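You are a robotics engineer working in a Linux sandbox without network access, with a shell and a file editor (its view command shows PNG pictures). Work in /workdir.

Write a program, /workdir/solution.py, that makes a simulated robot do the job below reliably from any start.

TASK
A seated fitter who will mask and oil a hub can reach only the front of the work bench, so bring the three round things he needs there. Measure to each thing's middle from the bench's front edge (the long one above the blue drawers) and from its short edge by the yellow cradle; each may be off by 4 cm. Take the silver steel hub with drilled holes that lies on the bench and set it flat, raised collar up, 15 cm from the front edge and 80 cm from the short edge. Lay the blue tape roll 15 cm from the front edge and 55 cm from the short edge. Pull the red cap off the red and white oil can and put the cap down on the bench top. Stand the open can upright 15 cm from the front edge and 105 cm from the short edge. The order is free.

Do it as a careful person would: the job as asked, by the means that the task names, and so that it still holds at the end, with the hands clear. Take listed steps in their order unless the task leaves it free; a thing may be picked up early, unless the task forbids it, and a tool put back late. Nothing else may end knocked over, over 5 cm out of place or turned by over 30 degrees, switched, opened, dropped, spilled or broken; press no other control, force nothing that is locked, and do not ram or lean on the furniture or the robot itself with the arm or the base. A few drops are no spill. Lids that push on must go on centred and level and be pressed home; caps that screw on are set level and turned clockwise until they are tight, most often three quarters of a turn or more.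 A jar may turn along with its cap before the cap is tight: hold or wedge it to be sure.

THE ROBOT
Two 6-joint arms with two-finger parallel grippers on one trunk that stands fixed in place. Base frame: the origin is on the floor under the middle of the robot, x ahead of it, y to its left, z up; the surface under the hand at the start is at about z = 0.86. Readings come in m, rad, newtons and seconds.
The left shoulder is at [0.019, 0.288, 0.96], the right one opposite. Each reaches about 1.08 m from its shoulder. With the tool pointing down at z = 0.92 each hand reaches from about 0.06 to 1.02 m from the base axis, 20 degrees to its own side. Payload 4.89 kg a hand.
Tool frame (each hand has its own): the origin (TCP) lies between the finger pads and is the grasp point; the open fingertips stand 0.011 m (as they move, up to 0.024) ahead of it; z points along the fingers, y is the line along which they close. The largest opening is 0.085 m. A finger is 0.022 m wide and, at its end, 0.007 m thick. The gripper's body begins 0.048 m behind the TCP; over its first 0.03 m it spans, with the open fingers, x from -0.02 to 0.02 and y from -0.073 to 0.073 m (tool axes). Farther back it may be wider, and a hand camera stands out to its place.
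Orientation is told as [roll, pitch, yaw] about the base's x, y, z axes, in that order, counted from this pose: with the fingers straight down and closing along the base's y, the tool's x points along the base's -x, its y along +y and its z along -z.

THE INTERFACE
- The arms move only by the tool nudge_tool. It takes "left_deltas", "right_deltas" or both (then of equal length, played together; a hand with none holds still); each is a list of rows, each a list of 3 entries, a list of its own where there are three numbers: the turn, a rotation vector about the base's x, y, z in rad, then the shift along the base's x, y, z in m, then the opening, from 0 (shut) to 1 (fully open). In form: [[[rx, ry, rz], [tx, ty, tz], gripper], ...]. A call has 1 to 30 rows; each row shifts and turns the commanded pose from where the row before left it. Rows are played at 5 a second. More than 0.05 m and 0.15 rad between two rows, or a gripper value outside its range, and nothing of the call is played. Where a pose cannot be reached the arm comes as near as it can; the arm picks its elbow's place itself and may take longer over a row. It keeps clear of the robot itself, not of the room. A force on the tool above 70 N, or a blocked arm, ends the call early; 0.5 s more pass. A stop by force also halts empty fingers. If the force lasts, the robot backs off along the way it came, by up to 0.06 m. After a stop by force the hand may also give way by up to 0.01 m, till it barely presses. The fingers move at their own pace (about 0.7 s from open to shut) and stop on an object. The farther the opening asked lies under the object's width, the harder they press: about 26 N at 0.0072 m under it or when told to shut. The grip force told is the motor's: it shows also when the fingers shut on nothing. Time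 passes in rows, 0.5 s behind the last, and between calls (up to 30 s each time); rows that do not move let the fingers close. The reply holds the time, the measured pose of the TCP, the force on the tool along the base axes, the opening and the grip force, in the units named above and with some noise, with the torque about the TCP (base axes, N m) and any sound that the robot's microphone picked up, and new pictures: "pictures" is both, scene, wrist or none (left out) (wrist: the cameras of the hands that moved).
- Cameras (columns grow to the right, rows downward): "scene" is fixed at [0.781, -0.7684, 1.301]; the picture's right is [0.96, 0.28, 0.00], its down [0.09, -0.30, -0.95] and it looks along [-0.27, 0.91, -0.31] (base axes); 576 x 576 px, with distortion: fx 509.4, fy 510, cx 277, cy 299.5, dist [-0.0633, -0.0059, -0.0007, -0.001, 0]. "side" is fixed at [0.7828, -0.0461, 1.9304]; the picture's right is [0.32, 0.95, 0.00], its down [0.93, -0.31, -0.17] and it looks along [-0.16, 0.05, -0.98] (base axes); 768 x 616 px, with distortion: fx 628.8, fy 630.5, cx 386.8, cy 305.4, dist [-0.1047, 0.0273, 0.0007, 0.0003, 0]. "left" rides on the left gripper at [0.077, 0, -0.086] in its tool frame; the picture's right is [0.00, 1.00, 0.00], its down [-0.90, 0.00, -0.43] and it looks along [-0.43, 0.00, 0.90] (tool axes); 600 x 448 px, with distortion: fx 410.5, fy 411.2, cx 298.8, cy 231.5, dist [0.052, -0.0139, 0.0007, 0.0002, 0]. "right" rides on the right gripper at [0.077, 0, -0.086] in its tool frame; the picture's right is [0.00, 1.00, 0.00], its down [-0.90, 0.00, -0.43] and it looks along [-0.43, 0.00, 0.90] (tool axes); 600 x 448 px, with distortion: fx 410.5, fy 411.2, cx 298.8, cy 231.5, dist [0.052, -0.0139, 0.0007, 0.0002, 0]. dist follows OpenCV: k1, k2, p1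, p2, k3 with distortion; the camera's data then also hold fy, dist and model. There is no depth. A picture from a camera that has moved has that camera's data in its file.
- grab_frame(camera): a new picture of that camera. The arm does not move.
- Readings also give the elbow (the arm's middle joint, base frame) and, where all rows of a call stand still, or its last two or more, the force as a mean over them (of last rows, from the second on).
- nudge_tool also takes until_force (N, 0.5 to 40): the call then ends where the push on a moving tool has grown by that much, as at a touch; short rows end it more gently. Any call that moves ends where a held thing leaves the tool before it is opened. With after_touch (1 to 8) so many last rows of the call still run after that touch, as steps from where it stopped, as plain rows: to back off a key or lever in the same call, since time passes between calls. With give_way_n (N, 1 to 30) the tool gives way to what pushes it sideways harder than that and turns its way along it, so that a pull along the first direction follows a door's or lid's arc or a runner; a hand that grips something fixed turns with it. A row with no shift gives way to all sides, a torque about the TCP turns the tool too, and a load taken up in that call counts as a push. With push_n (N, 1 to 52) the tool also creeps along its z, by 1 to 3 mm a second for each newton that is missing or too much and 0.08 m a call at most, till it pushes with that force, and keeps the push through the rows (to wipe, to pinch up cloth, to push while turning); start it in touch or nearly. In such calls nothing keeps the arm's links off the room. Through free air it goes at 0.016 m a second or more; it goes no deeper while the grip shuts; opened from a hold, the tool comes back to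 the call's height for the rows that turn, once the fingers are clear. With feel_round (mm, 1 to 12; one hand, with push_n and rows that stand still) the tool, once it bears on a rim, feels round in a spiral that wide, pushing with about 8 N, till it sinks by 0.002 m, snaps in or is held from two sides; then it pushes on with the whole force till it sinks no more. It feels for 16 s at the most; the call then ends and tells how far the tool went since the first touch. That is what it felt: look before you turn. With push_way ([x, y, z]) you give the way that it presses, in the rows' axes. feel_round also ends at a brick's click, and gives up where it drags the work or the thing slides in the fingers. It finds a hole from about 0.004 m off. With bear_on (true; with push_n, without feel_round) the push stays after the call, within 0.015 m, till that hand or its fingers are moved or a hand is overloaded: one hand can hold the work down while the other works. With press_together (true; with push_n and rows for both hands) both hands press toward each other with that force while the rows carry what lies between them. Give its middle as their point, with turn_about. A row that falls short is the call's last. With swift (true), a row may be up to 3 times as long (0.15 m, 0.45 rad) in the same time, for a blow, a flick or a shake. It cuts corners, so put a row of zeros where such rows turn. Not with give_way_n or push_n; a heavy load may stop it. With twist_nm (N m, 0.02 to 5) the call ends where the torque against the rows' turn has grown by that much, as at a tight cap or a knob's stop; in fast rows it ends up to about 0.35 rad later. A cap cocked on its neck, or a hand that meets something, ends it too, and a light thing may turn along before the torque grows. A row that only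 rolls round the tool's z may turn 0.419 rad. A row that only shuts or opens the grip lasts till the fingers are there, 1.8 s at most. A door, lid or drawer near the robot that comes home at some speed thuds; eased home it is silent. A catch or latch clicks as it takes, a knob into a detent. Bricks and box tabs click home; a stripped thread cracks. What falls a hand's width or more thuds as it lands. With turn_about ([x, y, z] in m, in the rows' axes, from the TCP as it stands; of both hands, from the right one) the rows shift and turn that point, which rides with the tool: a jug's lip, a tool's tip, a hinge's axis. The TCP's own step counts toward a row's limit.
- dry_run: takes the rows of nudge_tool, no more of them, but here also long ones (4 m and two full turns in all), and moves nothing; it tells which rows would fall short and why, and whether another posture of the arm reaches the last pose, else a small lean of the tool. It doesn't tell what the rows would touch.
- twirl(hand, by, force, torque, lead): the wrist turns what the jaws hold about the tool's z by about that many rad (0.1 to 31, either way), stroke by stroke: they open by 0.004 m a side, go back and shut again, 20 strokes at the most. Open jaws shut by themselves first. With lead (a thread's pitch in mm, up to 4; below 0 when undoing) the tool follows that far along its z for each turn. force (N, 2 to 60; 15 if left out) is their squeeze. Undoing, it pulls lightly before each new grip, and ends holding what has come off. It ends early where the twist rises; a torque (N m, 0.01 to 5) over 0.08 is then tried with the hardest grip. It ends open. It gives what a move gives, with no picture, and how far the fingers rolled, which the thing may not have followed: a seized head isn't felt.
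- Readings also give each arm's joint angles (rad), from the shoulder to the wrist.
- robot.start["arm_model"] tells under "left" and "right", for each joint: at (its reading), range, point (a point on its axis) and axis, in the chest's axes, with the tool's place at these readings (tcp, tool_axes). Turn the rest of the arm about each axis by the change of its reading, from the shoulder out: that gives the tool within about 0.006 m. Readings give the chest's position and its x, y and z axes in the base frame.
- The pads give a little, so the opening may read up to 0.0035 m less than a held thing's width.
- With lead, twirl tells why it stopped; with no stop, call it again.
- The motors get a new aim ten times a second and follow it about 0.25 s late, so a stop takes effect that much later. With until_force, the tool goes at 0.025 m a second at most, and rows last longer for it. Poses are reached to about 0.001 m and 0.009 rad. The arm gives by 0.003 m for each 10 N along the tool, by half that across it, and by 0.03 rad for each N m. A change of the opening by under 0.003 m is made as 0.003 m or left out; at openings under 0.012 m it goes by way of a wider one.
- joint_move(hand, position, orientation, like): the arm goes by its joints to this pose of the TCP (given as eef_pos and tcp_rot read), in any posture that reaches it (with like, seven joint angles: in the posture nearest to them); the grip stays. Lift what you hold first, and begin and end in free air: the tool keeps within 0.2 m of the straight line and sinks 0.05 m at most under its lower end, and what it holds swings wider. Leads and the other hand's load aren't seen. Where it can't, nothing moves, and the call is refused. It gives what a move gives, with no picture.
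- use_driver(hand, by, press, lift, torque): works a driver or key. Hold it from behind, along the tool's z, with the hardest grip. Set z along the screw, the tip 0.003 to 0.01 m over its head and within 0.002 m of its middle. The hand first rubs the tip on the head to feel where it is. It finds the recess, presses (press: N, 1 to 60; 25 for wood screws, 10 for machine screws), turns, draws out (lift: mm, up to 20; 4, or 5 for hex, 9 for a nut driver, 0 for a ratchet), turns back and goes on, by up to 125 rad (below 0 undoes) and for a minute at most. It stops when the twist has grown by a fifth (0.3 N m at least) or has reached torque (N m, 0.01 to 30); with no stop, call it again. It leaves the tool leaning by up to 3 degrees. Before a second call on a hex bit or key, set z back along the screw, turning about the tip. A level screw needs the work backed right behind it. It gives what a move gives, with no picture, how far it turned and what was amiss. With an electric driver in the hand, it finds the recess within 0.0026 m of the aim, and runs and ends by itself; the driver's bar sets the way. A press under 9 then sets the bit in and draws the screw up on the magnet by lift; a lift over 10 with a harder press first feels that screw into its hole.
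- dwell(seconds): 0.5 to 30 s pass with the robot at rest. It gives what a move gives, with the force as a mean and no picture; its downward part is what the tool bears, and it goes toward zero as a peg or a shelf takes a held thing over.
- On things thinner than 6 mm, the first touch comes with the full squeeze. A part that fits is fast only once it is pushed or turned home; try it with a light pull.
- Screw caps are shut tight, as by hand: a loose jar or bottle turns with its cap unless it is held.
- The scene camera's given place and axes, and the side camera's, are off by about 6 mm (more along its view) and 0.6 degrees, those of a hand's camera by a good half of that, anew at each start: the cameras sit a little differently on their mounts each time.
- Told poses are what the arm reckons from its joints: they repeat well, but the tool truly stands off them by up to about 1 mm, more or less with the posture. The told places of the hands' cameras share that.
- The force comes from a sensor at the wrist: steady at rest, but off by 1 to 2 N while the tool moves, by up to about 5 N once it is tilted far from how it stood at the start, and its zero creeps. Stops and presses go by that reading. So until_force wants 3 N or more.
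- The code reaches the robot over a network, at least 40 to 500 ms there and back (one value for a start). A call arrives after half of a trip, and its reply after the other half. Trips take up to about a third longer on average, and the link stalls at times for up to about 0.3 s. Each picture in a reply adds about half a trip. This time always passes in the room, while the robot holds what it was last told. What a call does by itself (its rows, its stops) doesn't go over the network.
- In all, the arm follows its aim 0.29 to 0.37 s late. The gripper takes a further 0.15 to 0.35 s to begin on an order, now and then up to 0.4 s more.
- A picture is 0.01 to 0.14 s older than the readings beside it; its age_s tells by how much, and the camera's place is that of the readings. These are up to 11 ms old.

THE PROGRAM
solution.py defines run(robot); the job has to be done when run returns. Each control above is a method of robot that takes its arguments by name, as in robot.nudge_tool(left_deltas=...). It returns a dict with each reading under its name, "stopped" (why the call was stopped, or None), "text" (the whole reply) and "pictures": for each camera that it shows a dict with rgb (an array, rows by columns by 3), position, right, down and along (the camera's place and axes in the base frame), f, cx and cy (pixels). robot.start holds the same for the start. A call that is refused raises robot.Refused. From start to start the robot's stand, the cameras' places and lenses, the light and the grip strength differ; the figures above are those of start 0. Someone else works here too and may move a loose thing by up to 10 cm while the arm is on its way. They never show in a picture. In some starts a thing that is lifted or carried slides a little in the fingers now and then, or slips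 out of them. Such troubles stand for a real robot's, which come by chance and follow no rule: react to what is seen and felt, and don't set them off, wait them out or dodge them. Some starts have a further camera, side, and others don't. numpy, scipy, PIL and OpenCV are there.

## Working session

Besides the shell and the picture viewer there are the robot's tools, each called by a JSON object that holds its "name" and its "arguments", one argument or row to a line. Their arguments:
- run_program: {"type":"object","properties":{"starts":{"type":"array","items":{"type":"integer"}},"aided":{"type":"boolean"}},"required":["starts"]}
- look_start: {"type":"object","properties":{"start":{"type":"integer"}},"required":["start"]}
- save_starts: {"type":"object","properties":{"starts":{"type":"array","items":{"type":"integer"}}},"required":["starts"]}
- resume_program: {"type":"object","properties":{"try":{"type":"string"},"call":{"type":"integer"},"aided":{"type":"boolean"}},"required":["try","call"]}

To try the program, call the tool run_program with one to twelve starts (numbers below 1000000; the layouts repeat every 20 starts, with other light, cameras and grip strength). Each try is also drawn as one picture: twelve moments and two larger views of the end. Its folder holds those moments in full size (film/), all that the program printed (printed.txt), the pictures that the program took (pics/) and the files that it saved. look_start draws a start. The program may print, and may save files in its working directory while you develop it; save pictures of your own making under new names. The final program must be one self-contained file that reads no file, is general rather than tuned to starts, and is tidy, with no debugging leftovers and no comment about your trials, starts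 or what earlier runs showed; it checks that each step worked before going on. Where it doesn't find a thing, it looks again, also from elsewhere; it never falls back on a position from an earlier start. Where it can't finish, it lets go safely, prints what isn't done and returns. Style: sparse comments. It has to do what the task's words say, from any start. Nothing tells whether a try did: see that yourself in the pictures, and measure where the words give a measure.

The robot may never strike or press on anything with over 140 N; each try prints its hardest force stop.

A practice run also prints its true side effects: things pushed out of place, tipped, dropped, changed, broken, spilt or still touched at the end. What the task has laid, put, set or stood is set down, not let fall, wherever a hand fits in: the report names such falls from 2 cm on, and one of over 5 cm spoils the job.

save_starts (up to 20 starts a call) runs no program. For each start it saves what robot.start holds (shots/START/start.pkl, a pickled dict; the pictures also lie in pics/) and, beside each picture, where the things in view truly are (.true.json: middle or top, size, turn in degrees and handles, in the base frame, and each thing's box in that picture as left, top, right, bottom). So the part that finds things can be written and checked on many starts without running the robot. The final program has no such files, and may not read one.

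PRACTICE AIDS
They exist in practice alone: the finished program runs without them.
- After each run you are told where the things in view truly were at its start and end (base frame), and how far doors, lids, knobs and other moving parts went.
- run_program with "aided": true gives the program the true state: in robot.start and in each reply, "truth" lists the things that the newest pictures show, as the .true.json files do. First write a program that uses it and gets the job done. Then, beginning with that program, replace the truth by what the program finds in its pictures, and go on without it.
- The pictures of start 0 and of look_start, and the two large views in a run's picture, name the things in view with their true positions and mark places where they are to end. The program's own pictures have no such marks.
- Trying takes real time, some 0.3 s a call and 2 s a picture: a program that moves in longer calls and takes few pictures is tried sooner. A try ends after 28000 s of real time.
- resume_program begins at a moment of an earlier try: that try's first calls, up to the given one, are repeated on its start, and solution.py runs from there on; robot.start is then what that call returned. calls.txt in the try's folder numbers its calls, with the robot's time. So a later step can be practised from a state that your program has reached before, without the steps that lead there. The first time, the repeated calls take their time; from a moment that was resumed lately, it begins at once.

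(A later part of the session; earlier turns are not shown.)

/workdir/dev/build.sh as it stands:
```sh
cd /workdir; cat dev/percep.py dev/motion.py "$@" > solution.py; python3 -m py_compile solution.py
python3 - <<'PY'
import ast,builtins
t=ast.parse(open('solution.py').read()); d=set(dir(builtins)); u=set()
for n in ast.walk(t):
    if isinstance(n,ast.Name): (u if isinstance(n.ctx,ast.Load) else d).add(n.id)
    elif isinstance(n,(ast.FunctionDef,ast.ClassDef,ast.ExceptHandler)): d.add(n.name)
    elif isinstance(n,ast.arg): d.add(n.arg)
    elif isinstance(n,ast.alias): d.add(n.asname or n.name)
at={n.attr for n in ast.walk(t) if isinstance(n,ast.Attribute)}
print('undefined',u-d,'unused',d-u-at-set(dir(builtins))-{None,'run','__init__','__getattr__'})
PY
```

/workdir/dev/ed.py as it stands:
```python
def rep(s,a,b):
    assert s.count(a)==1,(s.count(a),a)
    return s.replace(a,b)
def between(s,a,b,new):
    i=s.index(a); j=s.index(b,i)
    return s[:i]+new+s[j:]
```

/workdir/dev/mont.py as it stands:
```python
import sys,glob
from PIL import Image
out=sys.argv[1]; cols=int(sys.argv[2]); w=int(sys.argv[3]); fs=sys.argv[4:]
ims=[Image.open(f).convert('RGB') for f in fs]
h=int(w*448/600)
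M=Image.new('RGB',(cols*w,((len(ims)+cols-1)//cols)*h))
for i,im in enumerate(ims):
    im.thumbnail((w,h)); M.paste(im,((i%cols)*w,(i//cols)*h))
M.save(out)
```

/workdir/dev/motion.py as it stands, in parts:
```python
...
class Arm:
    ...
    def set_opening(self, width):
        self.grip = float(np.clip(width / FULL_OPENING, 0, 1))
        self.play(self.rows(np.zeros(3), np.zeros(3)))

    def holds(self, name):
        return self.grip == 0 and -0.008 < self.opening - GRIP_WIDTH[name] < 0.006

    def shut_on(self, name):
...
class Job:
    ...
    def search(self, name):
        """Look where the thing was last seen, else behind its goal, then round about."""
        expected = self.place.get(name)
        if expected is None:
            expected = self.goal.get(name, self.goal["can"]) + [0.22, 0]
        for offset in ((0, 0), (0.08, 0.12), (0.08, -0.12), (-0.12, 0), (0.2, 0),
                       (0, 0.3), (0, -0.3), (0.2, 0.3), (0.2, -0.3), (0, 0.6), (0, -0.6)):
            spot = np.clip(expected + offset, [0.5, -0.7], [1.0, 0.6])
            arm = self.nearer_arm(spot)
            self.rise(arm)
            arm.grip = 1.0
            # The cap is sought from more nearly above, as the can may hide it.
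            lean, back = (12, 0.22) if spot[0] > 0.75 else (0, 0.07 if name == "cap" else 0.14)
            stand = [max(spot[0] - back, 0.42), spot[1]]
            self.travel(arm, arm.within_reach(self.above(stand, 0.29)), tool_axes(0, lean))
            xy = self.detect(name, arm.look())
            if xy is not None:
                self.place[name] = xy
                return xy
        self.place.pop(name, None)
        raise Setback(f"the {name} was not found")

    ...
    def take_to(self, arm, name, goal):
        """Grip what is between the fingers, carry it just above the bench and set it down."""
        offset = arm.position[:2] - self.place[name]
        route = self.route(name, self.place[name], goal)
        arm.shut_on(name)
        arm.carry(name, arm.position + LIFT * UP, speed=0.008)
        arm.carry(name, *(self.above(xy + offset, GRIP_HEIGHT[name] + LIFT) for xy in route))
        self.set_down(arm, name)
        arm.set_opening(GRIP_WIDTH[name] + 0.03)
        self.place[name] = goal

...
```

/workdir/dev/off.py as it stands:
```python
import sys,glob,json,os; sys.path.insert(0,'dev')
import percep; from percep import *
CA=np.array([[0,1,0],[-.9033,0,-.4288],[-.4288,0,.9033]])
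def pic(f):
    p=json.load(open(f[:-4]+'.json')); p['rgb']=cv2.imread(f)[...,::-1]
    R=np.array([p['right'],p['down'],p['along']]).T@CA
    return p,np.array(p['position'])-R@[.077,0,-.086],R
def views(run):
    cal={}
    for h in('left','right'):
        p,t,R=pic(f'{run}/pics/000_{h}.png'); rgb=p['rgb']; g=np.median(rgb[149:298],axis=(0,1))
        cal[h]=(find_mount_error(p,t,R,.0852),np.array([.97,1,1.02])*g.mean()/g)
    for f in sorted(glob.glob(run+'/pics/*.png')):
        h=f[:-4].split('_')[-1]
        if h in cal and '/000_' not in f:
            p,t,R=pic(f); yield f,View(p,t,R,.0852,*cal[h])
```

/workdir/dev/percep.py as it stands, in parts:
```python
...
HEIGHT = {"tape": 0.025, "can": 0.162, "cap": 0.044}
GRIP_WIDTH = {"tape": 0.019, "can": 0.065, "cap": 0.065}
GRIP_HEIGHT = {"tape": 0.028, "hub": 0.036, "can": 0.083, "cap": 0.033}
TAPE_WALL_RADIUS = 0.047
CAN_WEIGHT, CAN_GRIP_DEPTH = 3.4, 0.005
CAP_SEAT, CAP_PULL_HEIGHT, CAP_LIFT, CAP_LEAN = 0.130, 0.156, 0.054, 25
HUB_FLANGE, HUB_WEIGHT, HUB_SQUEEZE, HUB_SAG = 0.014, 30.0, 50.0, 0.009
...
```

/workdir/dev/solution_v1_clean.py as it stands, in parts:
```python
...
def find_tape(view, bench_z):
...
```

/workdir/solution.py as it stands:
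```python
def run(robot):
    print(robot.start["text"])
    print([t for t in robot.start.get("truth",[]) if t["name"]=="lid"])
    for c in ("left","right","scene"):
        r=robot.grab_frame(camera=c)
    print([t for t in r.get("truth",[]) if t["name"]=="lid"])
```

{"name": "resume_program", "arguments": {
  "try": "016_start5115",
  "call": 93,
  "aided": true
}}

```text
start 5115: the program ran to its end; ended at 221 s after 3 calls; force stops 0; side effects: lubricant/cap is still touched; picture: runs/019_start5115/film.png
truly, at the start (base frame, m): drilled steel hub middle [0.82, 0.01, 0.877], turned -90.0 degrees; work bench top [0.84, -0.3, 0.86], turned -90.0 degrees; masking tape middle [0.88, 0.27, 0.872], turned -90.0 degrees; penetrating oil can middle [0.83, -0.23, 0.941], turned -90.0 degrees; lid middle [0.83, -0.23, 1.013], turned -90.0 degrees; left bench drawer middle [0.591, 0.2, 0.731], slid to 0.0 (shut 0.0, open 0.34)
truly, at the end (base frame, m): drilled steel hub middle [0.82, 0.01, 0.877], turned -90.0 degrees; work bench top [0.84, -0.3, 0.86], turned -90.0 degrees; masking tape middle [0.57, 0.219, 0.872], turned -90.0 degrees; penetrating oil can middle [0.568, -0.282, 0.941], turned -90.0 degrees; lid middle [0.706, -0.257, 0.883], turned -88.0 degrees; bore plug gauge middle [1.11, -0.18, 0.93], turned -90.0 degrees; bolt middle [1.13, -0.31, 0.883], turned -2.0 degrees; bolt middle [1.13, -0.34, 0.883], turned 0.0 degrees; steel parts dish middle [1.13, -0.34, 0.881], turned -90.0 degrees; bolt middle [1.13, -0.37, 0.883], turned 2.0 degrees; small spray bottle trigger middle [1.061, -0.03, 1.04], turned to -0.0 degrees (shut 0.0, open 20.0)
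truly, parts that move: left bench drawer slides from 0 (shut) to 340 (open) mm: 0 at the start, 0 to 0 on the way, 0 at the end; small spray bottle trigger turns from 0 (shut) to 20 (open) degrees: -0 at the start, -0 to -0 on the way, -0 at the end
time: 220.2
left_eef_pos: [0.4403, 0.3565, 1.2044]
left_tcp_rot: [0.0, 0.004, 0.0]
left_ft_force: [-0.2, -0.1, -0.2]
left_mean force: [-0.13, -0.11, -0.1]
left_moment: [0.0, -0.03, 0.0]
left_opening: 0.0851
left_finger_force: 0.1
left_joint angles: [-0.188, -0.29, 0.0, 1.656, 1.363, 1.571, -0.188]
left_elbow: [-0.058, 0.3902, 1.367]
right_eef_pos: [0.7046, -0.2585, 0.8944]
right_tcp_rot: [0.0, -0.003, 1.037]
right_ft_force: [-0.2, 0.9, 3.4]
right_mean force: [-0.41, 0.44, 2.68]
right_moment: [-0.11, 0.05, 0.0]
right_opening: 0.0568
right_finger_force: 40.9
right_joint angles: [0.042, 0.515, 0.0, 1.573, 2.089, 1.567, -0.997]
right_elbow: [0.2689, -0.404, 1.3301]
right joints allow a turn about the tool's z of: [4.014, -1.92]
chest position: [-0.0001, 0.0001, 0.9601]
chest axes: [[1.0, 0.0, 0.0001], [0.0, 1.0, 0.0], [-0.0001, 0.0, 1.0]]
[{'name': 'lid', 'centre': [0.706, -0.257, 0.883], 'size': [0.066, 0.066, 0.046], 'yaw': -88.0, 'tilt': 0, 'foot_top_z': [0.86, 0.906]}]
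[{'name': 'lid', 'centre': [0.706, -0.257, 0.883], 'size': [0.066, 0.066, 0.046], 'yaw': -88.0, 'tilt': 0, 'foot_top_z': [0.86, 0.906]}]
```

```bash
cd /workdir && cp dev/solution_v1_clean.py solution.py; for f in runs/00[89]*/log.txt runs/01[0-7]*/log.txt; do a=$(grep "shut_on<pull_cap" $f | tail -1 | grep -o 'o0\.[0-9]*/[0-9]*'); b=$(grep "set_down<pull_cap" $f | tail -1 | grep -o 'o0\.[0-9]*/[0-9]*'); c=$(grep "shut_on<take_to" $f | grep -o 'o0\.[0-9]*/[0-9]*' | tr '\n' ' '); [ -n "$b" ] && echo "$a $b | $c $f"; done | sort -t/ -k2 -n; grep -n "pull_cap" runs/017_start5115/log.txt | cut -c1-150;  grep -n -A3 "pull_cap" runs/017_start3113/log.txt | tail -32 | cut -c1-200
```

```text
o0.0653/21 o0.0653/22 | o0.0184/22  runs/008_start25/log.txt
o0.0648/22 o0.0648/22 | o0.0173/23 o0.0189/23  runs/013_start27/log.txt
o0.0653/22 o0.0653/23 | o0.0180/23  runs/009_start16/log.txt
o0.0656/25 o0.0656/26 | o0.0188/26  runs/008_start0/log.txt
o0.0651/26 o0.0651/27 | o0.0191/27 o0.0191/27  runs/014_start29/log.txt
o0.0652/27 o0.0652/27 | o0.0185/28  runs/009_start11/log.txt
o0.0656/28 o0.0656/28 | o0.0192/28 o0.0195/28  runs/013_start23/log.txt
o0.0648/30 o0.0648/31 | o0.0164/31 o0.0172/31  runs/014_start30/log.txt
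o0.0648/32 o0.0648/32 | o0.0175/31 o0.0187/32  runs/013_start21/log.txt
o0.0651/32 o0.0651/32 | o0.0189/32 o0.0192/32  runs/013_start22/log.txt
o0.0653/32 o0.0653/33 |  runs/010_start5/log.txt
o0.0656/34 o0.0656/35 | o0.0192/35  runs/009_start3/log.txt
o0.0653/35 o0.0648/34 | o0.0185/35  runs/009_start14/log.txt
o0.0652/36 o0.0652/36 | o0.0173/36  runs/009_start13/log.txt
o0.0652/36 o0.0652/36 | o0.0179/37 o0.0196/37  runs/013_start28/log.txt
o0.0652/37 o0.0652/38 |  runs/012_start9/log.txt
o0.0653/38 o0.0653/39 | o0.0180/39  runs/009_start8/log.txt
o0.0655/40 o0.0655/40 | o0.0188/39 o0.0183/40  runs/013_start20/log.txt
o0.0656/41 o0.0651/39 | o0.0191/41 o0.0191/41  runs/013_start26/log.txt
o0.0652/43 o0.0652/42 | o0.0181/43  runs/017_start5115/log.txt
o0.0664/43 o0.0653/38 |  runs/012_start17/log.txt
o0.0649/44 o0.0649/44 | o0.0167/45 o0.0185/45  runs/013_start24/log.txt
o0.0657/44 o0.0648/41 | o0.0188/44  runs/009_start6/log.txt
96:62 143.5 travel<pull_cap<move_can  l [0.5425 -0.24 1.1196] F[0.2 3.0 -0.5] o0.0851/0 
97:63 143.5 look<pull_cap<move_can left  
99:64 145.3 travel<pull_cap<move_can  l [0.5674 -0.2793 1.1199] F[0.0 2.9 0.2] o0.0851/0 
100:65 146.6 travel<pull_cap<move_can  l [0.5676 -0.2795 1.0699] F[-0.2 2.3 0.4] o0.0851/0 
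101:66 146.6 look<pull_cap<move_can left  
103:67 151.2 feel<feel_down<pull_cap  l [0.5691 -0.2794 1.0158] F[-0.4 2.4 0.3] o0.0851/0 
104:68 152.4 steady_force<pull_cap<move_can  l [0.5691 -0.2794 1.0159] F[-0.3 2.5 0.2] o0.0851/0 | r [0.5755 -0.2823 0.9431] F[2.2 -2.0 2.2] o0.0648/4
105:69 154.4 set_opening<shut_on<pull_cap  l [0.5686 -0.2798 1.0162] F[-2.6 0.7 -0.5] o0.0652/43 
107:70 156.6 pull_cap<move_can  l [0.5695 -0.2792 1.028] F[0.0 2.3 -0.6] o0.0652/43  heard: pop
109:71 161.8 carry<pull_cap<move_can  l [0.709 -0.2573 0.9108] F[-0.1 2.7 0.2] o0.0652/43 
111:72 165.5 feel<set_down<pull_cap  l [0.709 -0.2571 0.8862] F[-0.5 2.7 0.8] o0.0652/42 stopped in row 15 (left hand): the force on the tool changed 
112:73 166.8 feel<set_down<pull_cap  l [0.709 -0.2571 0.8862] F[-0.3 2.5 1.1] o0.0652/42 stopped in row 3 (left hand): the force on the tool changed b
113:74 168.7 set_opening<pull_cap<move_can  l [0.709 -0.2571 0.8861] F[-0.6 2.7 -0.1] o0.0851/0 
95:62 140.0 travel<pull_cap<move_can  l [0.5425 -0.294 1.1206] F[0.4 1.6 0.5] o0.0848/0 
96:63 140.0 look<pull_cap<move_can left  
97-      find_seated_cap [0.5661, -0.3345, 0.0, 0.0, 1.0]
98:64 141.7 travel<pull_cap<move_can  l [0.566 -0.3344 1.1197] F[0.1 1.1 0.3] o0.0851/0 
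99:65 142.9 travel<pull_cap<move_can  l [0.5663 -0.3348 1.0703] F[0.9 1.1 1.1] o0.0848/0 
100:66 142.9 look<pull_cap<move_can left  
101-      find_seated_cap [0.5666, -0.334, 0.0, 0.0, 1.0]
102:67 147.5 feel<feel_down<pull_cap  l [0.5661 -0.3341 1.0163] F[0.7 1.0 0.5] o0.0848/0 
103:68 148.6 steady_force<pull_cap<move_can  l [0.5661 -0.3341 1.0165] F[0.5 1.1 0.7] o0.0848/0 | r [0.575 -0.3361 0.943] F[1.5 -0.3 2.6] o0.0648/28 
104:69 150.5 set_opening<shut_on<pull_cap  l [0.567 -0.3333 1.0173] F[2.8 2.5 2.2] o0.0648/28 
105-   TRUE lid [0.568, -0.337, 1.024] -90.0 0
106:70 152.7 pull_cap<move_can  l [0.5662 -0.3343 1.0281] F[0.0 1.1 0.3] o0.0648/28  heard: pop
107-   TRUE lid [0.775, -0.193, 0.889] 1.0 168
108:71 157.1 carry<pull_cap<move_can  l [0.6971 -0.2752 0.9434] F[-0.1 1.1 1.1] o0.0340/2 stopped in row 20 (left hand): the held thing left the tool; the commanded pose is now the measured one heard:
109-   TRUE lid [0.776, -0.186, 0.883] 7.0 180
110-72 158.4 set_opening<let_go<clear_hands  l [0.6971 -0.2751 0.9434] F[0.3 1.5 1.2] o0.0000/22 
111-73 160.6 rise<park<let_go  l [0.6808 -0.258 1.1197] F[0.7 0.8 0.0] o0.0000/21 
```

```bash
cd /workdir && ls runs/018_start5115/pics runs/019_start5115/pics | grep png; python3 dev/mont.py /tmp/m.png 2 600 $(ls runs/018_start5115/pics/*left.png | tail -1) $(ls runs/019_start5115/pics/*right.png | tail -1) runs/016_start5115/pics/118_right.png runs/016_start5115/pics/133_right.png; cat > solution.py <<'PY'
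def run(robot):
    s=robot.start
    print({k:s[k] for k in ("left_eef_pos","left_ft_force","left_opening","left_finger_force","right_opening","right_finger_force","stopped")}, [l for l in s["text"].split("\n") if "hear" in l])
PY
```

```text
097_left.png
098_right.png
099_scene.png
124_left.png
125_right.png
126_scene.png
```

View /tmp/m.png

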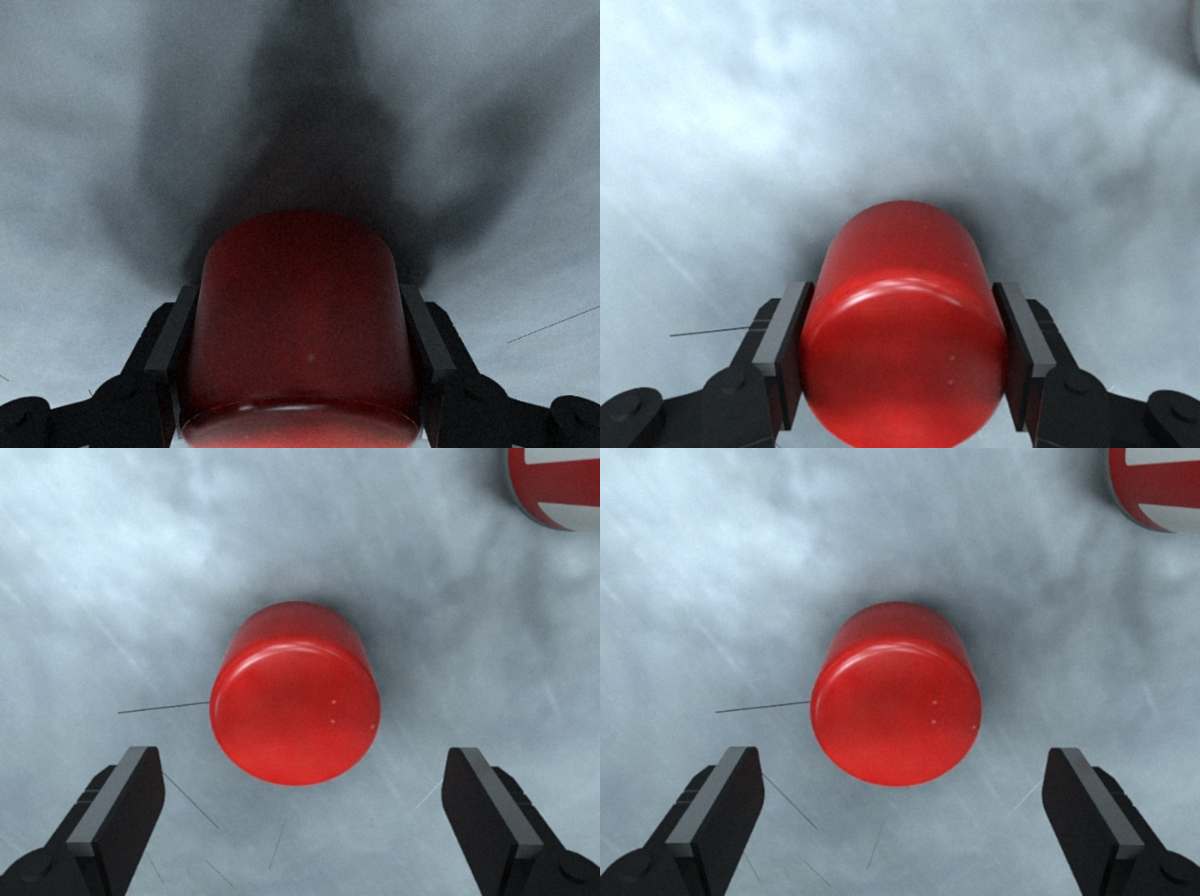

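{"name": "resume_program", "arguments": {
  "try": "016_start5115",
  "call": 70,
  "aided": true
}}

```text
start 5115: the program ran to its end; ended at 159 s after 0 calls; force stops 0; side effects: lubricant is still touched; lubricant/cap is still touched; picture: runs/020_start5115/film.png
truly, at the start (base frame, m): drilled steel hub middle [0.82, 0.01, 0.877], turned -90.0 degrees; work bench top [0.84, -0.3, 0.86], turned -90.0 degrees; masking tape middle [0.88, 0.27, 0.872], turned -90.0 degrees; penetrating oil can middle [0.83, -0.23, 0.941], turned -90.0 degrees; lid middle [0.83, -0.23, 1.013], turned -90.0 degrees; left bench drawer middle [0.591, 0.2, 0.731], slid to 0.0 (shut 0.0, open 0.34)
truly, at the end (base frame, m): drilled steel hub middle [0.82, 0.01, 0.877], turned -90.0 degrees; work bench top [0.84, -0.3, 0.86], turned -90.0 degrees; masking tape middle [0.57, 0.219, 0.872], turned -90.0 degrees; penetrating oil can middle [0.568, -0.282, 0.941], turned -90.0 degrees; lid middle [0.568, -0.281, 1.025], turned -90.0 degrees
truly, parts that move: left bench drawer slides from 0 (shut) to 340 (open) mm: 0 at the start, 0 to 0 on the way, 0 at the end; small spray bottle trigger turns from 0 (shut) to 20 (open) degrees: -0 at the start, -0 to -0 on the way, -0 at the end
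{'left_eef_pos': [0.5668, -0.2798, 1.0281], 'left_ft_force': [-0.3, 2.5, -0.5], 'left_opening': 0.0652, 'left_finger_force': 42.7, 'right_opening': 0.0648, 'right_finger_force': 42.7, 'stopped': None} ['heard: pop']
```

{"name": "resume_program", "arguments": {
  "try": "016_start5115",
  "call": 71,
  "aided": true
}}

```text
start 5115: the program ran to its end; ended at 164 s after 0 calls; force stops 0; side effects: lubricant is still touched; lubricant/cap is still touched; picture: runs/021_start5115/film.png
truly, at the start (base frame, m): drilled steel hub middle [0.82, 0.01, 0.877], turned -90.0 degrees; work bench top [0.84, -0.3, 0.86], turned -90.0 degrees; masking tape middle [0.88, 0.27, 0.872], turned -90.0 degrees; penetrating oil can middle [0.83, -0.23, 0.941], turned -90.0 degrees; lid middle [0.83, -0.23, 1.013], turned -90.0 degrees; left bench drawer middle [0.591, 0.2, 0.731], slid to 0.0 (shut 0.0, open 0.34)
truly, at the end (base frame, m): drilled steel hub middle [0.82, 0.01, 0.877], turned -90.0 degrees; work bench top [0.84, -0.3, 0.86], turned -90.0 degrees; masking tape middle [0.57, 0.219, 0.872], turned -90.0 degrees; penetrating oil can middle [0.568, -0.282, 0.941], turned -90.0 degrees; lid middle [0.709, -0.259, 0.908], turned -90.0 degrees; bore plug gauge middle [1.11, -0.18, 0.93], turned -90.0 degrees; bolt middle [1.13, -0.31, 0.883], turned -2.0 degrees; bolt middle [1.13, -0.34, 0.883], turned 0.0 degrees; steel parts dish middle [1.13, -0.34, 0.881], turned -90.0 degrees; bolt middle [1.13, -0.37, 0.883], turned 2.0 degrees; small spray bottle trigger middle [1.061, -0.03, 1.04], turned to -0.0 degrees (shut 0.0, open 20.0); small spray bottle middle [1.09, -0.04, 0.972], turned -20.0 degrees
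truly, parts that move: left bench drawer slides from 0 (shut) to 340 (open) mm: 0 at the start, 0 to 0 on the way, 0 at the end; small spray bottle trigger turns from 0 (shut) to 20 (open) degrees: -0 at the start, -0 to -0 on the way, -0 at the end
{'left_eef_pos': [0.7071, -0.2573, 0.911], 'left_ft_force': [-0.3, 2.4, 0.1], 'left_opening': 0.0652, 'left_finger_force': 42.7, 'right_opening': 0.0648, 'right_finger_force': 42.7, 'stopped': None} []
```

```bash
cd /workdir && cp dev/solution_v1_clean.py solution.py; grep -H "shut_on<take_to" runs/01[0-7]*/log.txt | grep 'o0.0[3-7]' | sed 's/ set_op.*F/ F/' ; python3 - <<'PY'
exec(open('dev/off.py').read())
for run in ('016_start3113','016_start7117','015_start105'):
  print(run)
  for f,v in list(views('runs/'+run))[2:10]:
    p,t,R=pic(f)
    if 'left' in f: print(' ',f[-13:], np.round(t,4), find_tape(v,.8603))
PY
python3 dev/mont.py /tmp/m.png 4 320 $(ls runs/016_start3113/pics/*left.png | sed -n 3,6p)
```

```text
runs/010_start10/log.txt:92 201.0 F[-0.1 0.0 3.1] o0.0588/28 
runs/010_start12/log.txt:78 193.3 F[-0.6 0.7 2.8] o0.0575/40 
runs/011_start18/log.txt:115 207.7 F[0.6 -0.4 0.9] o0.0583/37 
runs/011_start22/log.txt:73 172.9 F[-0.9 -0.5 3.3] o0.0583/30 
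runs/011_start5/log.txt:74 165.8 F[-1.5 -0.2 2.5] o0.0576/31 
runs/017_start3113/log.txt:91 204.4 F[-0.2 -0.5 3.3] o0.0580/29 
016_start3113
  /024_left.png [0.5692 0.1662 1.1502] [0.87987276 0.21847636]
  /028_left.png [0.8909 0.2635 0.9393] [0.87929906 0.22029375]
  /037_left.png [0.659  0.2195 1.1496] [0.85228871 0.27346639]
  /042_left.png [0.8599 0.3192 0.9391] [0.85181693 0.27513865]
  /057_left.png [0.4305 0.1658 1.1511] [0.57092412 0.16507449]
016_start7117
  /024_left.png [0.5679 0.2181 1.1507] [0.87630555 0.27133186]
  /029_left.png [0.8848 0.3165 0.9394] None
  /034_left.png [0.6567 0.271  1.1512] [0.96537773 0.31128825]
  /039_left.png [0.9712 0.3575 0.9383] [0.96790428 0.30941827]
  /055_left.png [0.4284 0.2179 1.1504] [0.56947282 0.22003102]
015_start105
  /024_left.png [0.5712 0.2144 1.1496] [0.87640506 0.27081082]
  /028_left.png [0.8851 0.3169 0.9382] None
  /033_left.png [0.656  0.2707 1.15  ] [0.94670579 0.23287878]
  /038_left.png [0.9565 0.2786 0.9387] [0.94863043 0.23216512]
  /053_left.png [0.4316 0.2153 1.1504] [0.57293847 0.21701535]
```

View /tmp/m.png

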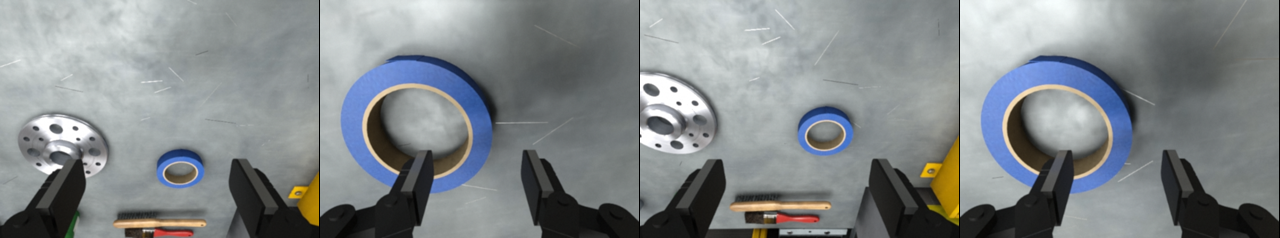

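```bash
cd /workdir && python3 - <<'PY'
exec(open('dev/ed.py').read())
s=open('dev/percep.py').read()
s=rep(s,'''GRIP_WIDTH = {"tape": 0.019, "can": 0.065, "cap": 0.065}
GRIP_HEIGHT = {"tape": 0.028, "hub": 0.036, "can": 0.083, "cap": 0.033}
''','''GRIP_HEIGHT = {"tape": 0.028, "hub": 0.036, "can": 0.083, "cap": 0.033}
# Openings that show a hold; the thin cap gives in the grip once it is off the can.
GRIP_WIDTHS = {"tape": (0.011, 0.025), "can": (0.057, 0.071), "cap": (0.048, 0.071)}
''')
open('dev/percep.py','w').write(s)
s=open('dev/motion.py').read()
s=rep(s,"""        return self.grip == 0 and -0.008 < self.opening - GRIP_WIDTH[name] < 0.006
""","""        least, most = GRIP_WIDTHS[name]
        return self.grip == 0 and least < self.opening < most
""")
s=rep(s,"arm.set_opening(GRIP_WIDTH[name] + 0.03)","arm.set_opening(max(GRIP_WIDTHS[name]) + 0.024)")
open('dev/motion.py','w').write(s)
PY
grep -n "GRIP_WIDTH\b" dev/*.py | grep -v solution_; cat dev/fault_cap.py; sh dev/build.sh
```

```text
# ---- fault injection: the cap is dropped somewhere on its way ----
_run2=run
def run(robot):
    rng=np.random.default_rng(int(abs(sum(robot.start['left_eef_pos']))*1e5))
    st={'n':0}; stage=rng.choice([0,1,1,1,1,1]); carry=Arm.carry; frac=rng.uniform(.1,.5); side=rng.uniform(-.6,.9)
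    def c(self,name,*w,speed=.02):
        if name=='cap' and not st['n']:
            st['n']=1
            d=Rotation.from_rotvec([0,0,side]).apply(w[1]-w[0])*frac
            print('INJECT',stage,d.round(3))
            if stage: carry(self,name,w[0],w[0]+d,speed=speed)
            else:
                q=w[1]+[-.05,.12,0]; carry(self,name,w[0],q); self.move(q+[0,0,-.11],tool_axes(self.facing(q),-35))
            self.set_opening(.085); self.set_opening(0)
            raise Setback('injected drop')
        return carry(self,name,*w,speed=speed)
    Arm.carry=c
    ld=Job.looks_done
    Job.looks_done=lambda s,n: True if n in('tape',) else ld(s,n)
    _run2(robot)
undefined set() unused {'_'}
```

```bash
cd /workdir && python3 - <<'PY'
import pickle,glob
s=pickle.load(open(sorted(glob.glob('shots/*/start.pkl'))[0],'rb'))
am={h:{'point':[list(map(float,s['arm_model'][h]['point'][0]))]} for h in('left','right')}
open('dev/resume_cap.py','w').write(f'''

_run3=run
def run(robot):
    robot.start.setdefault("arm_model",{am!r})
    init=Job.__init__
    def i(s,r):
        init(s,r); s.capped=False
    Job.__init__=i
    Job.touch_bench=lambda s:None
    _run3(robot)
''')
PY
sh dev/build.sh dev/logwrap.py dev/resume_cap.py
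```

```text
undefined set() unused {'_'}
```

{"name": "resume_program", "arguments": {
  "try": "016_start5115",
  "call": 84,
  "aided": true
}}

```text
start 5115: the program ran to its end; ended at 871 s after 333 calls; force stops 0; side effects: none; picture: runs/022_start5115/film.png
truly, at the start (base frame, m): drilled steel hub middle [0.82, 0.01, 0.877], turned -90.0 degrees; work bench top [0.84, -0.3, 0.86], turned -90.0 degrees; masking tape middle [0.88, 0.27, 0.872], turned -90.0 degrees; penetrating oil can middle [0.83, -0.23, 0.941], turned -90.0 degrees; lid middle [0.83, -0.23, 1.013], turned -90.0 degrees; left bench drawer middle [0.591, 0.2, 0.731], slid to 0.0 (shut 0.0, open 0.34)
truly, at the end (base frame, m): drilled steel hub middle [0.57, -0.033, 0.877], turned -90.0 degrees; work bench top [0.84, -0.3, 0.86], turned -90.0 degrees; masking tape middle [0.57, 0.219, 0.872], turned -90.0 degrees; penetrating oil can middle [0.568, -0.282, 0.941], turned -90.0 degrees; lid middle [0.707, -0.257, 0.883], turned -88.0 degrees
truly, parts that move: left bench drawer slides from 0 (shut) to 340 (open) mm: 0 at the start, 0 to 0 on the way, 0 at the end; small spray bottle trigger turns from 0 (shut) to 20 (open) degrees: -0 at the start, -0 to -0 on the way, -0 at the end; feeder index button slides from 0 (shut) to 4 (open) mm: -0 at the start, -0 to -0 on the way, -0 at the end; reset button slides from 0 (shut) to 4 (open) mm: -0 at the start, -0 to -0 on the way, -0 at the end; fixture clamp switch turns from 0 (shut) to 90 (open) degrees: 0 at the start, 0 to 0 on the way, 0 at the end; main switch turns from 0 (shut) to 90 (open) degrees: 90 at the start, 90 to 90 on the way, 90 at the end; mark button slides from 0 (shut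) to 4 (open) mm: -0 at the start, -0 to -0 on the way, -0 at the end; pallet switch turns from 0 (shut) to 90 (open) degrees: 0 at the start, 0 to 0 on the way, 0 at the end
At the first look the can was not found
Setback: the can was not found
Setback: the can was not found
Setback: the can was not found
Setback: the can was not found
Setback: the can was not found
Setback: the can was not found
Setback: the can was not found
Setback: the can was not found
Not done: can
```

```bash
cd /workdir && sh dev/build.sh && grep -h "take_to" $(ls -d runs/*_start5115 | tail -1)/log.txt | cut -c1-140; diff solution.py dev/solution_v1_clean.py
```

```text
undefined set() unused {'_'}
280 759.5 set_opening<shut_on<take_to  r [0.706 -0.2583 0.8937] F[0.2 0.0 3.4] o0.0568/42 
281 761.1 carry<take_to<move_cap  r [0.706 -0.2581 0.9113] F[-0.4 0.1 0.1] o0.0568/41 
282 762.1 carry<take_to<move_cap  r [0.706 -0.2581 0.9113] F[-0.4 -0.3 0.2] o0.0568/41 
283 765.0 feel<set_down<take_to  r [0.7059 -0.2582 0.8937] F[-0.2 0.2 1.4] o0.0568/41 stopped in row 11 (right hand): the force on the tool 
284 766.4 feel<set_down<take_to  r [0.7059 -0.2582 0.8937] F[0.2 -0.2 1.7] o0.0568/41 stopped in row 4 (right hand): the force on the tool c
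285 768.2 set_opening<take_to<move_cap  r [0.7058 -0.2582 0.8938] F[-0.3 0.0 1.1] o0.0847/0 
14a15
> GRIP_WIDTH = {"tape": 0.019, "can": 0.065, "cap": 0.065}
16,17d16
< # Openings that show a hold; the thin cap gives in the grip once it is off the can.
< GRIP_WIDTHS = {"tape": (0.011, 0.025), "can": (0.057, 0.071), "cap": (0.048, 0.071)}
395,396c394
<         least, most = GRIP_WIDTHS[name]
<         return self.grip == 0 and least < self.opening < most
---
>         return self.grip == 0 and -0.008 < self.opening - GRIP_WIDTH[name] < 0.006
640c638
<         arm.set_opening(max(GRIP_WIDTHS[name]) + 0.024)
---
>         arm.set_opening(GRIP_WIDTH[name] + 0.03)
```

```bash
cd /workdir && head -60 runs/022_start5115/log.txt | grep -v "^[0-9]* [0-9.]* look" | cut -c1-110; python3 dev/mont.py /tmp/m.png 4 320 $(ls runs/022_start5115/pics/*.png | sed -n 5,12p)
```

```text
1 0 __init__<__init__<i left  
      find_mount_error [0.003, 0.0, 0.0]
2 0 __init__<__init__<i right  
      find_mount_error [0.002, -0.001, -0.004]
3 199.5 travel<measure_bench  r [0.5 -0.3005 1.2495] F[-0.1 0.2 -0.2] o0.0851/0 
4 202.1 travel<measure_bench  l [0.4999 0.6003 1.2499] F[-0.3 0.4 -0.4] o0.0851/0 
7 207.9 park<nearer_arm<search  l [0.4397 0.3565 1.2006] F[0.3 0.7 0.2] o0.0851/0 
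8 209.7 travel<search  r [0.5701 -0.2824 1.1503] F[0.1 -0.8 0.3] o0.0851/0 
      find_can_foot None
      find_seated_cap None
10 212.1 travel<search  r [0.6506 -0.1627 1.1498] F[0.7 -0.6 0.5] o0.0851/0 
      find_can_foot None
      find_seated_cap None
12 215.2 travel<search  r [0.6505 -0.4031 1.1498] F[0.4 -0.2 0.5] o0.0851/0 
      find_can_foot None
      find_seated_cap None
14 217.6 travel<search  r [0.5301 -0.2826 1.1504] F[0.1 0.0 -0.1] o0.0851/0 
      find_can_foot None
      find_seated_cap None
16 220.6 travel<search  r [0.7712 -0.2824 1.1493] F[0.1 -0.9 0.4] o0.0851/0 
      find_can_foot None
      find_seated_cap None
18 224.1 park<nearer_arm<search  r [0.4397 -0.3576 1.2] F[0.2 -0.2 -0.3] o0.0851/0 
19 227.5 travel<search  l [0.5702 0.0174 1.1493] F[-0.9 0.9 0.6] o0.0851/0 
      find_can_foot None
      find_seated_cap None
21 231.4 park<nearer_arm<search  l [0.4397 0.357 1.2002] F[-0.2 0.4 0.2] o0.0851/0 
22 234.2 travel<search  r [0.5707 -0.5827 1.1501] F[0.4 -0.5 0.3] o0.0851/0 
      find_can_foot None
      find_seated_cap None
24 237.4 park<nearer_arm<search  r [0.4391 -0.3563 1.1999] F[-0.1 0.5 0.5] o0.0851/0 
25 241.5 travel<search  l [0.7321 0.0397 1.1503] F[-0.8 0.7 -0.2] o0.0851/0 
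      find_can_foot None
      find_seated_cap None
27 245.9 park<nearer_arm<search  l [0.4396 0.357 1.2006] F[0.0 -0.3 -0.3] o0.0851/0 
28 249.7 travel<search  r [0.7707 -0.5823 1.1503] F[0.1 0.0 0.4] o0.0851/0 
      find_can_foot None
      find_seated_cap None
30 253.8 park<nearer_arm<search  r [0.4397 -0.3571 1.2001] F[0.4 0.2 -0.2] o0.0851/0 
31 255.8 travel<search  l [0.5703 0.3169 1.1496] F[-0.5 0.3 0.2] o0.0851/0 
      find_can_foot None
      find_seated_cap None
33 258.1 park<nearer_arm<search  l [0.4395 0.3568 1.2005] F[-0.1 0.3 0.6] o0.0851/0 
34 261.6 travel<search  r [0.5707 -0.7006 1.1499] F[0.7 -0.2 0.6] o0.0851/0 
      find_can_foot None
      find_seated_cap None
36 267.4 travel<search  r [0.5705 -0.0316 1.1496] F[0.0 -0.2 0.4] o0.0851/0 
```

View /tmp/m.png

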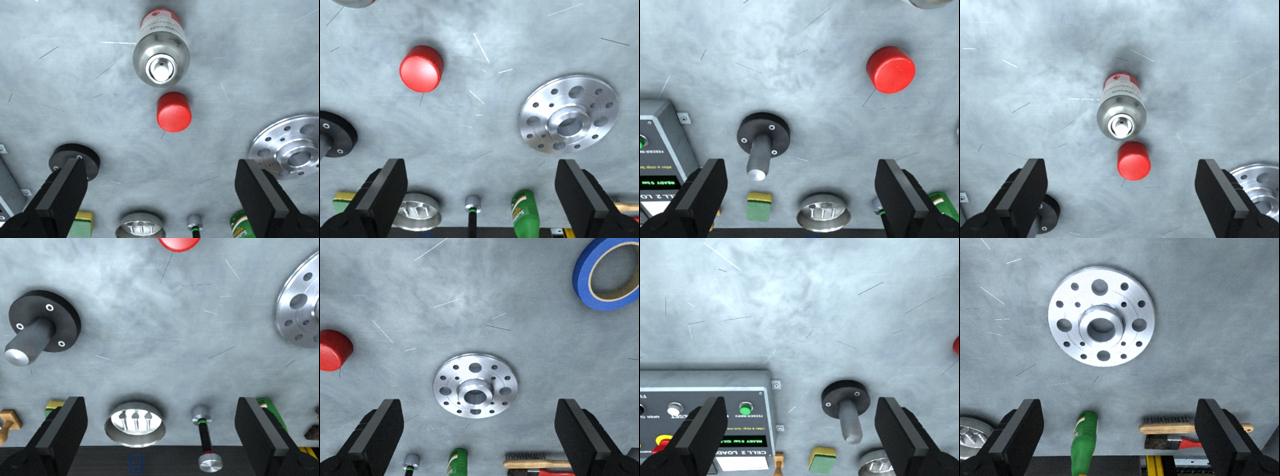

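```bash
cd /workdir && python3 - <<'PY'
exec(open('dev/ed.py').read())
s=open('dev/motion.py').read()
s=rep(s,"(-0.12, 0), (0.2, 0),\n","(-0.12, 0), (-0.22, 0.1), (-0.22, -0.1), (0.2, 0),\n")
open('dev/motion.py','w').write(s)
PY
sh dev/build.sh dev/logwrap.py dev/resume_cap.py
```

```text
undefined set() unused {'_'}
```

{"name": "resume_program", "arguments": {
  "try": "016_start5115",
  "call": 84,
  "aided": true
}}

```text
start 5115: the program ran to its end; ended at 369 s after 87 calls; force stops 0; side effects: none; picture: runs/023_start5115/film.png
truly, at the start (base frame, m): drilled steel hub middle [0.82, 0.01, 0.877], turned -90.0 degrees; work bench top [0.84, -0.3, 0.86], turned -90.0 degrees; masking tape middle [0.88, 0.27, 0.872], turned -90.0 degrees; penetrating oil can middle [0.83, -0.23, 0.941], turned -90.0 degrees; lid middle [0.83, -0.23, 1.013], turned -90.0 degrees; left bench drawer middle [0.591, 0.2, 0.731], slid to 0.0 (shut 0.0, open 0.34)
truly, at the end (base frame, m): drilled steel hub middle [0.57, -0.033, 0.877], turned -90.0 degrees; work bench top [0.84, -0.3, 0.86], turned -90.0 degrees; masking tape middle [0.57, 0.219, 0.872], turned -90.0 degrees; penetrating oil can middle [0.568, -0.282, 0.941], turned -90.0 degrees; lid middle [0.707, -0.258, 0.883], turned -88.0 degrees
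truly, parts that move: left bench drawer slides from 0 (shut) to 340 (open) mm: 0 at the start, 0 to 0 on the way, 0 at the end; small spray bottle trigger turns from 0 (shut) to 20 (open) degrees: -0 at the start, -0 to -0 on the way, -0 at the end; feeder index button slides from 0 (shut) to 4 (open) mm: -0 at the start, -0 to -0 on the way, -0 at the end
All done.
```

```bash
cd /workdir && sh dev/build.sh && head -34 $(ls -d runs/*_start5115 | tail -1)/log.txt | grep -v "^[0-9]* [0-9.]* look" | tail -12 | cut -c1-110; awk '{ if (length($0)>120) print FILENAME": "FNR }' solution.py; tail -12 solution.py
```

```text
undefined set() unused {'_'}
      find_can_foot None
      find_seated_cap None
14 217.8 travel<search  r [0.5295 -0.2843 1.1498] F[0.5 -0.1 -0.2] o0.0851/0 
      find_can_foot None
      find_seated_cap None
16 220.1 travel<search  r [0.4303 -0.1833 1.1498] F[-0.1 0.1 0.4] o0.0851/0 
      find_can_foot [0.5669, -0.2805]
      find_seated_cap None
18 222.9 travel<search  r [0.5711 -0.033 1.1501] F[0.2 -0.5 0.0] o0.0851/0 
      find_hub [0.8173, 0.0116]
20 227.8 park<nearer_arm<search  r [0.4398 -0.3576 1.2] F[-0.1 0.5 -0.2] o0.0851/0 
21 230.0 travel<search<looks_done  l [0.5709 0.2155 1.1493] F[-0.4 0.3 0.2] o0.0851/0 


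def run(robot):
    job = Job(robot)
    open_items = set(RADIUS)
    try:
        job.work(open_items)
    except (Setback, robot.Refused) as trouble:
        print(f"Gave up: {trouble}")
    finally:
        job.clear_hands()
    print("Not done: " + ", ".join(sorted(open_items)) if open_items else "All done.")
```

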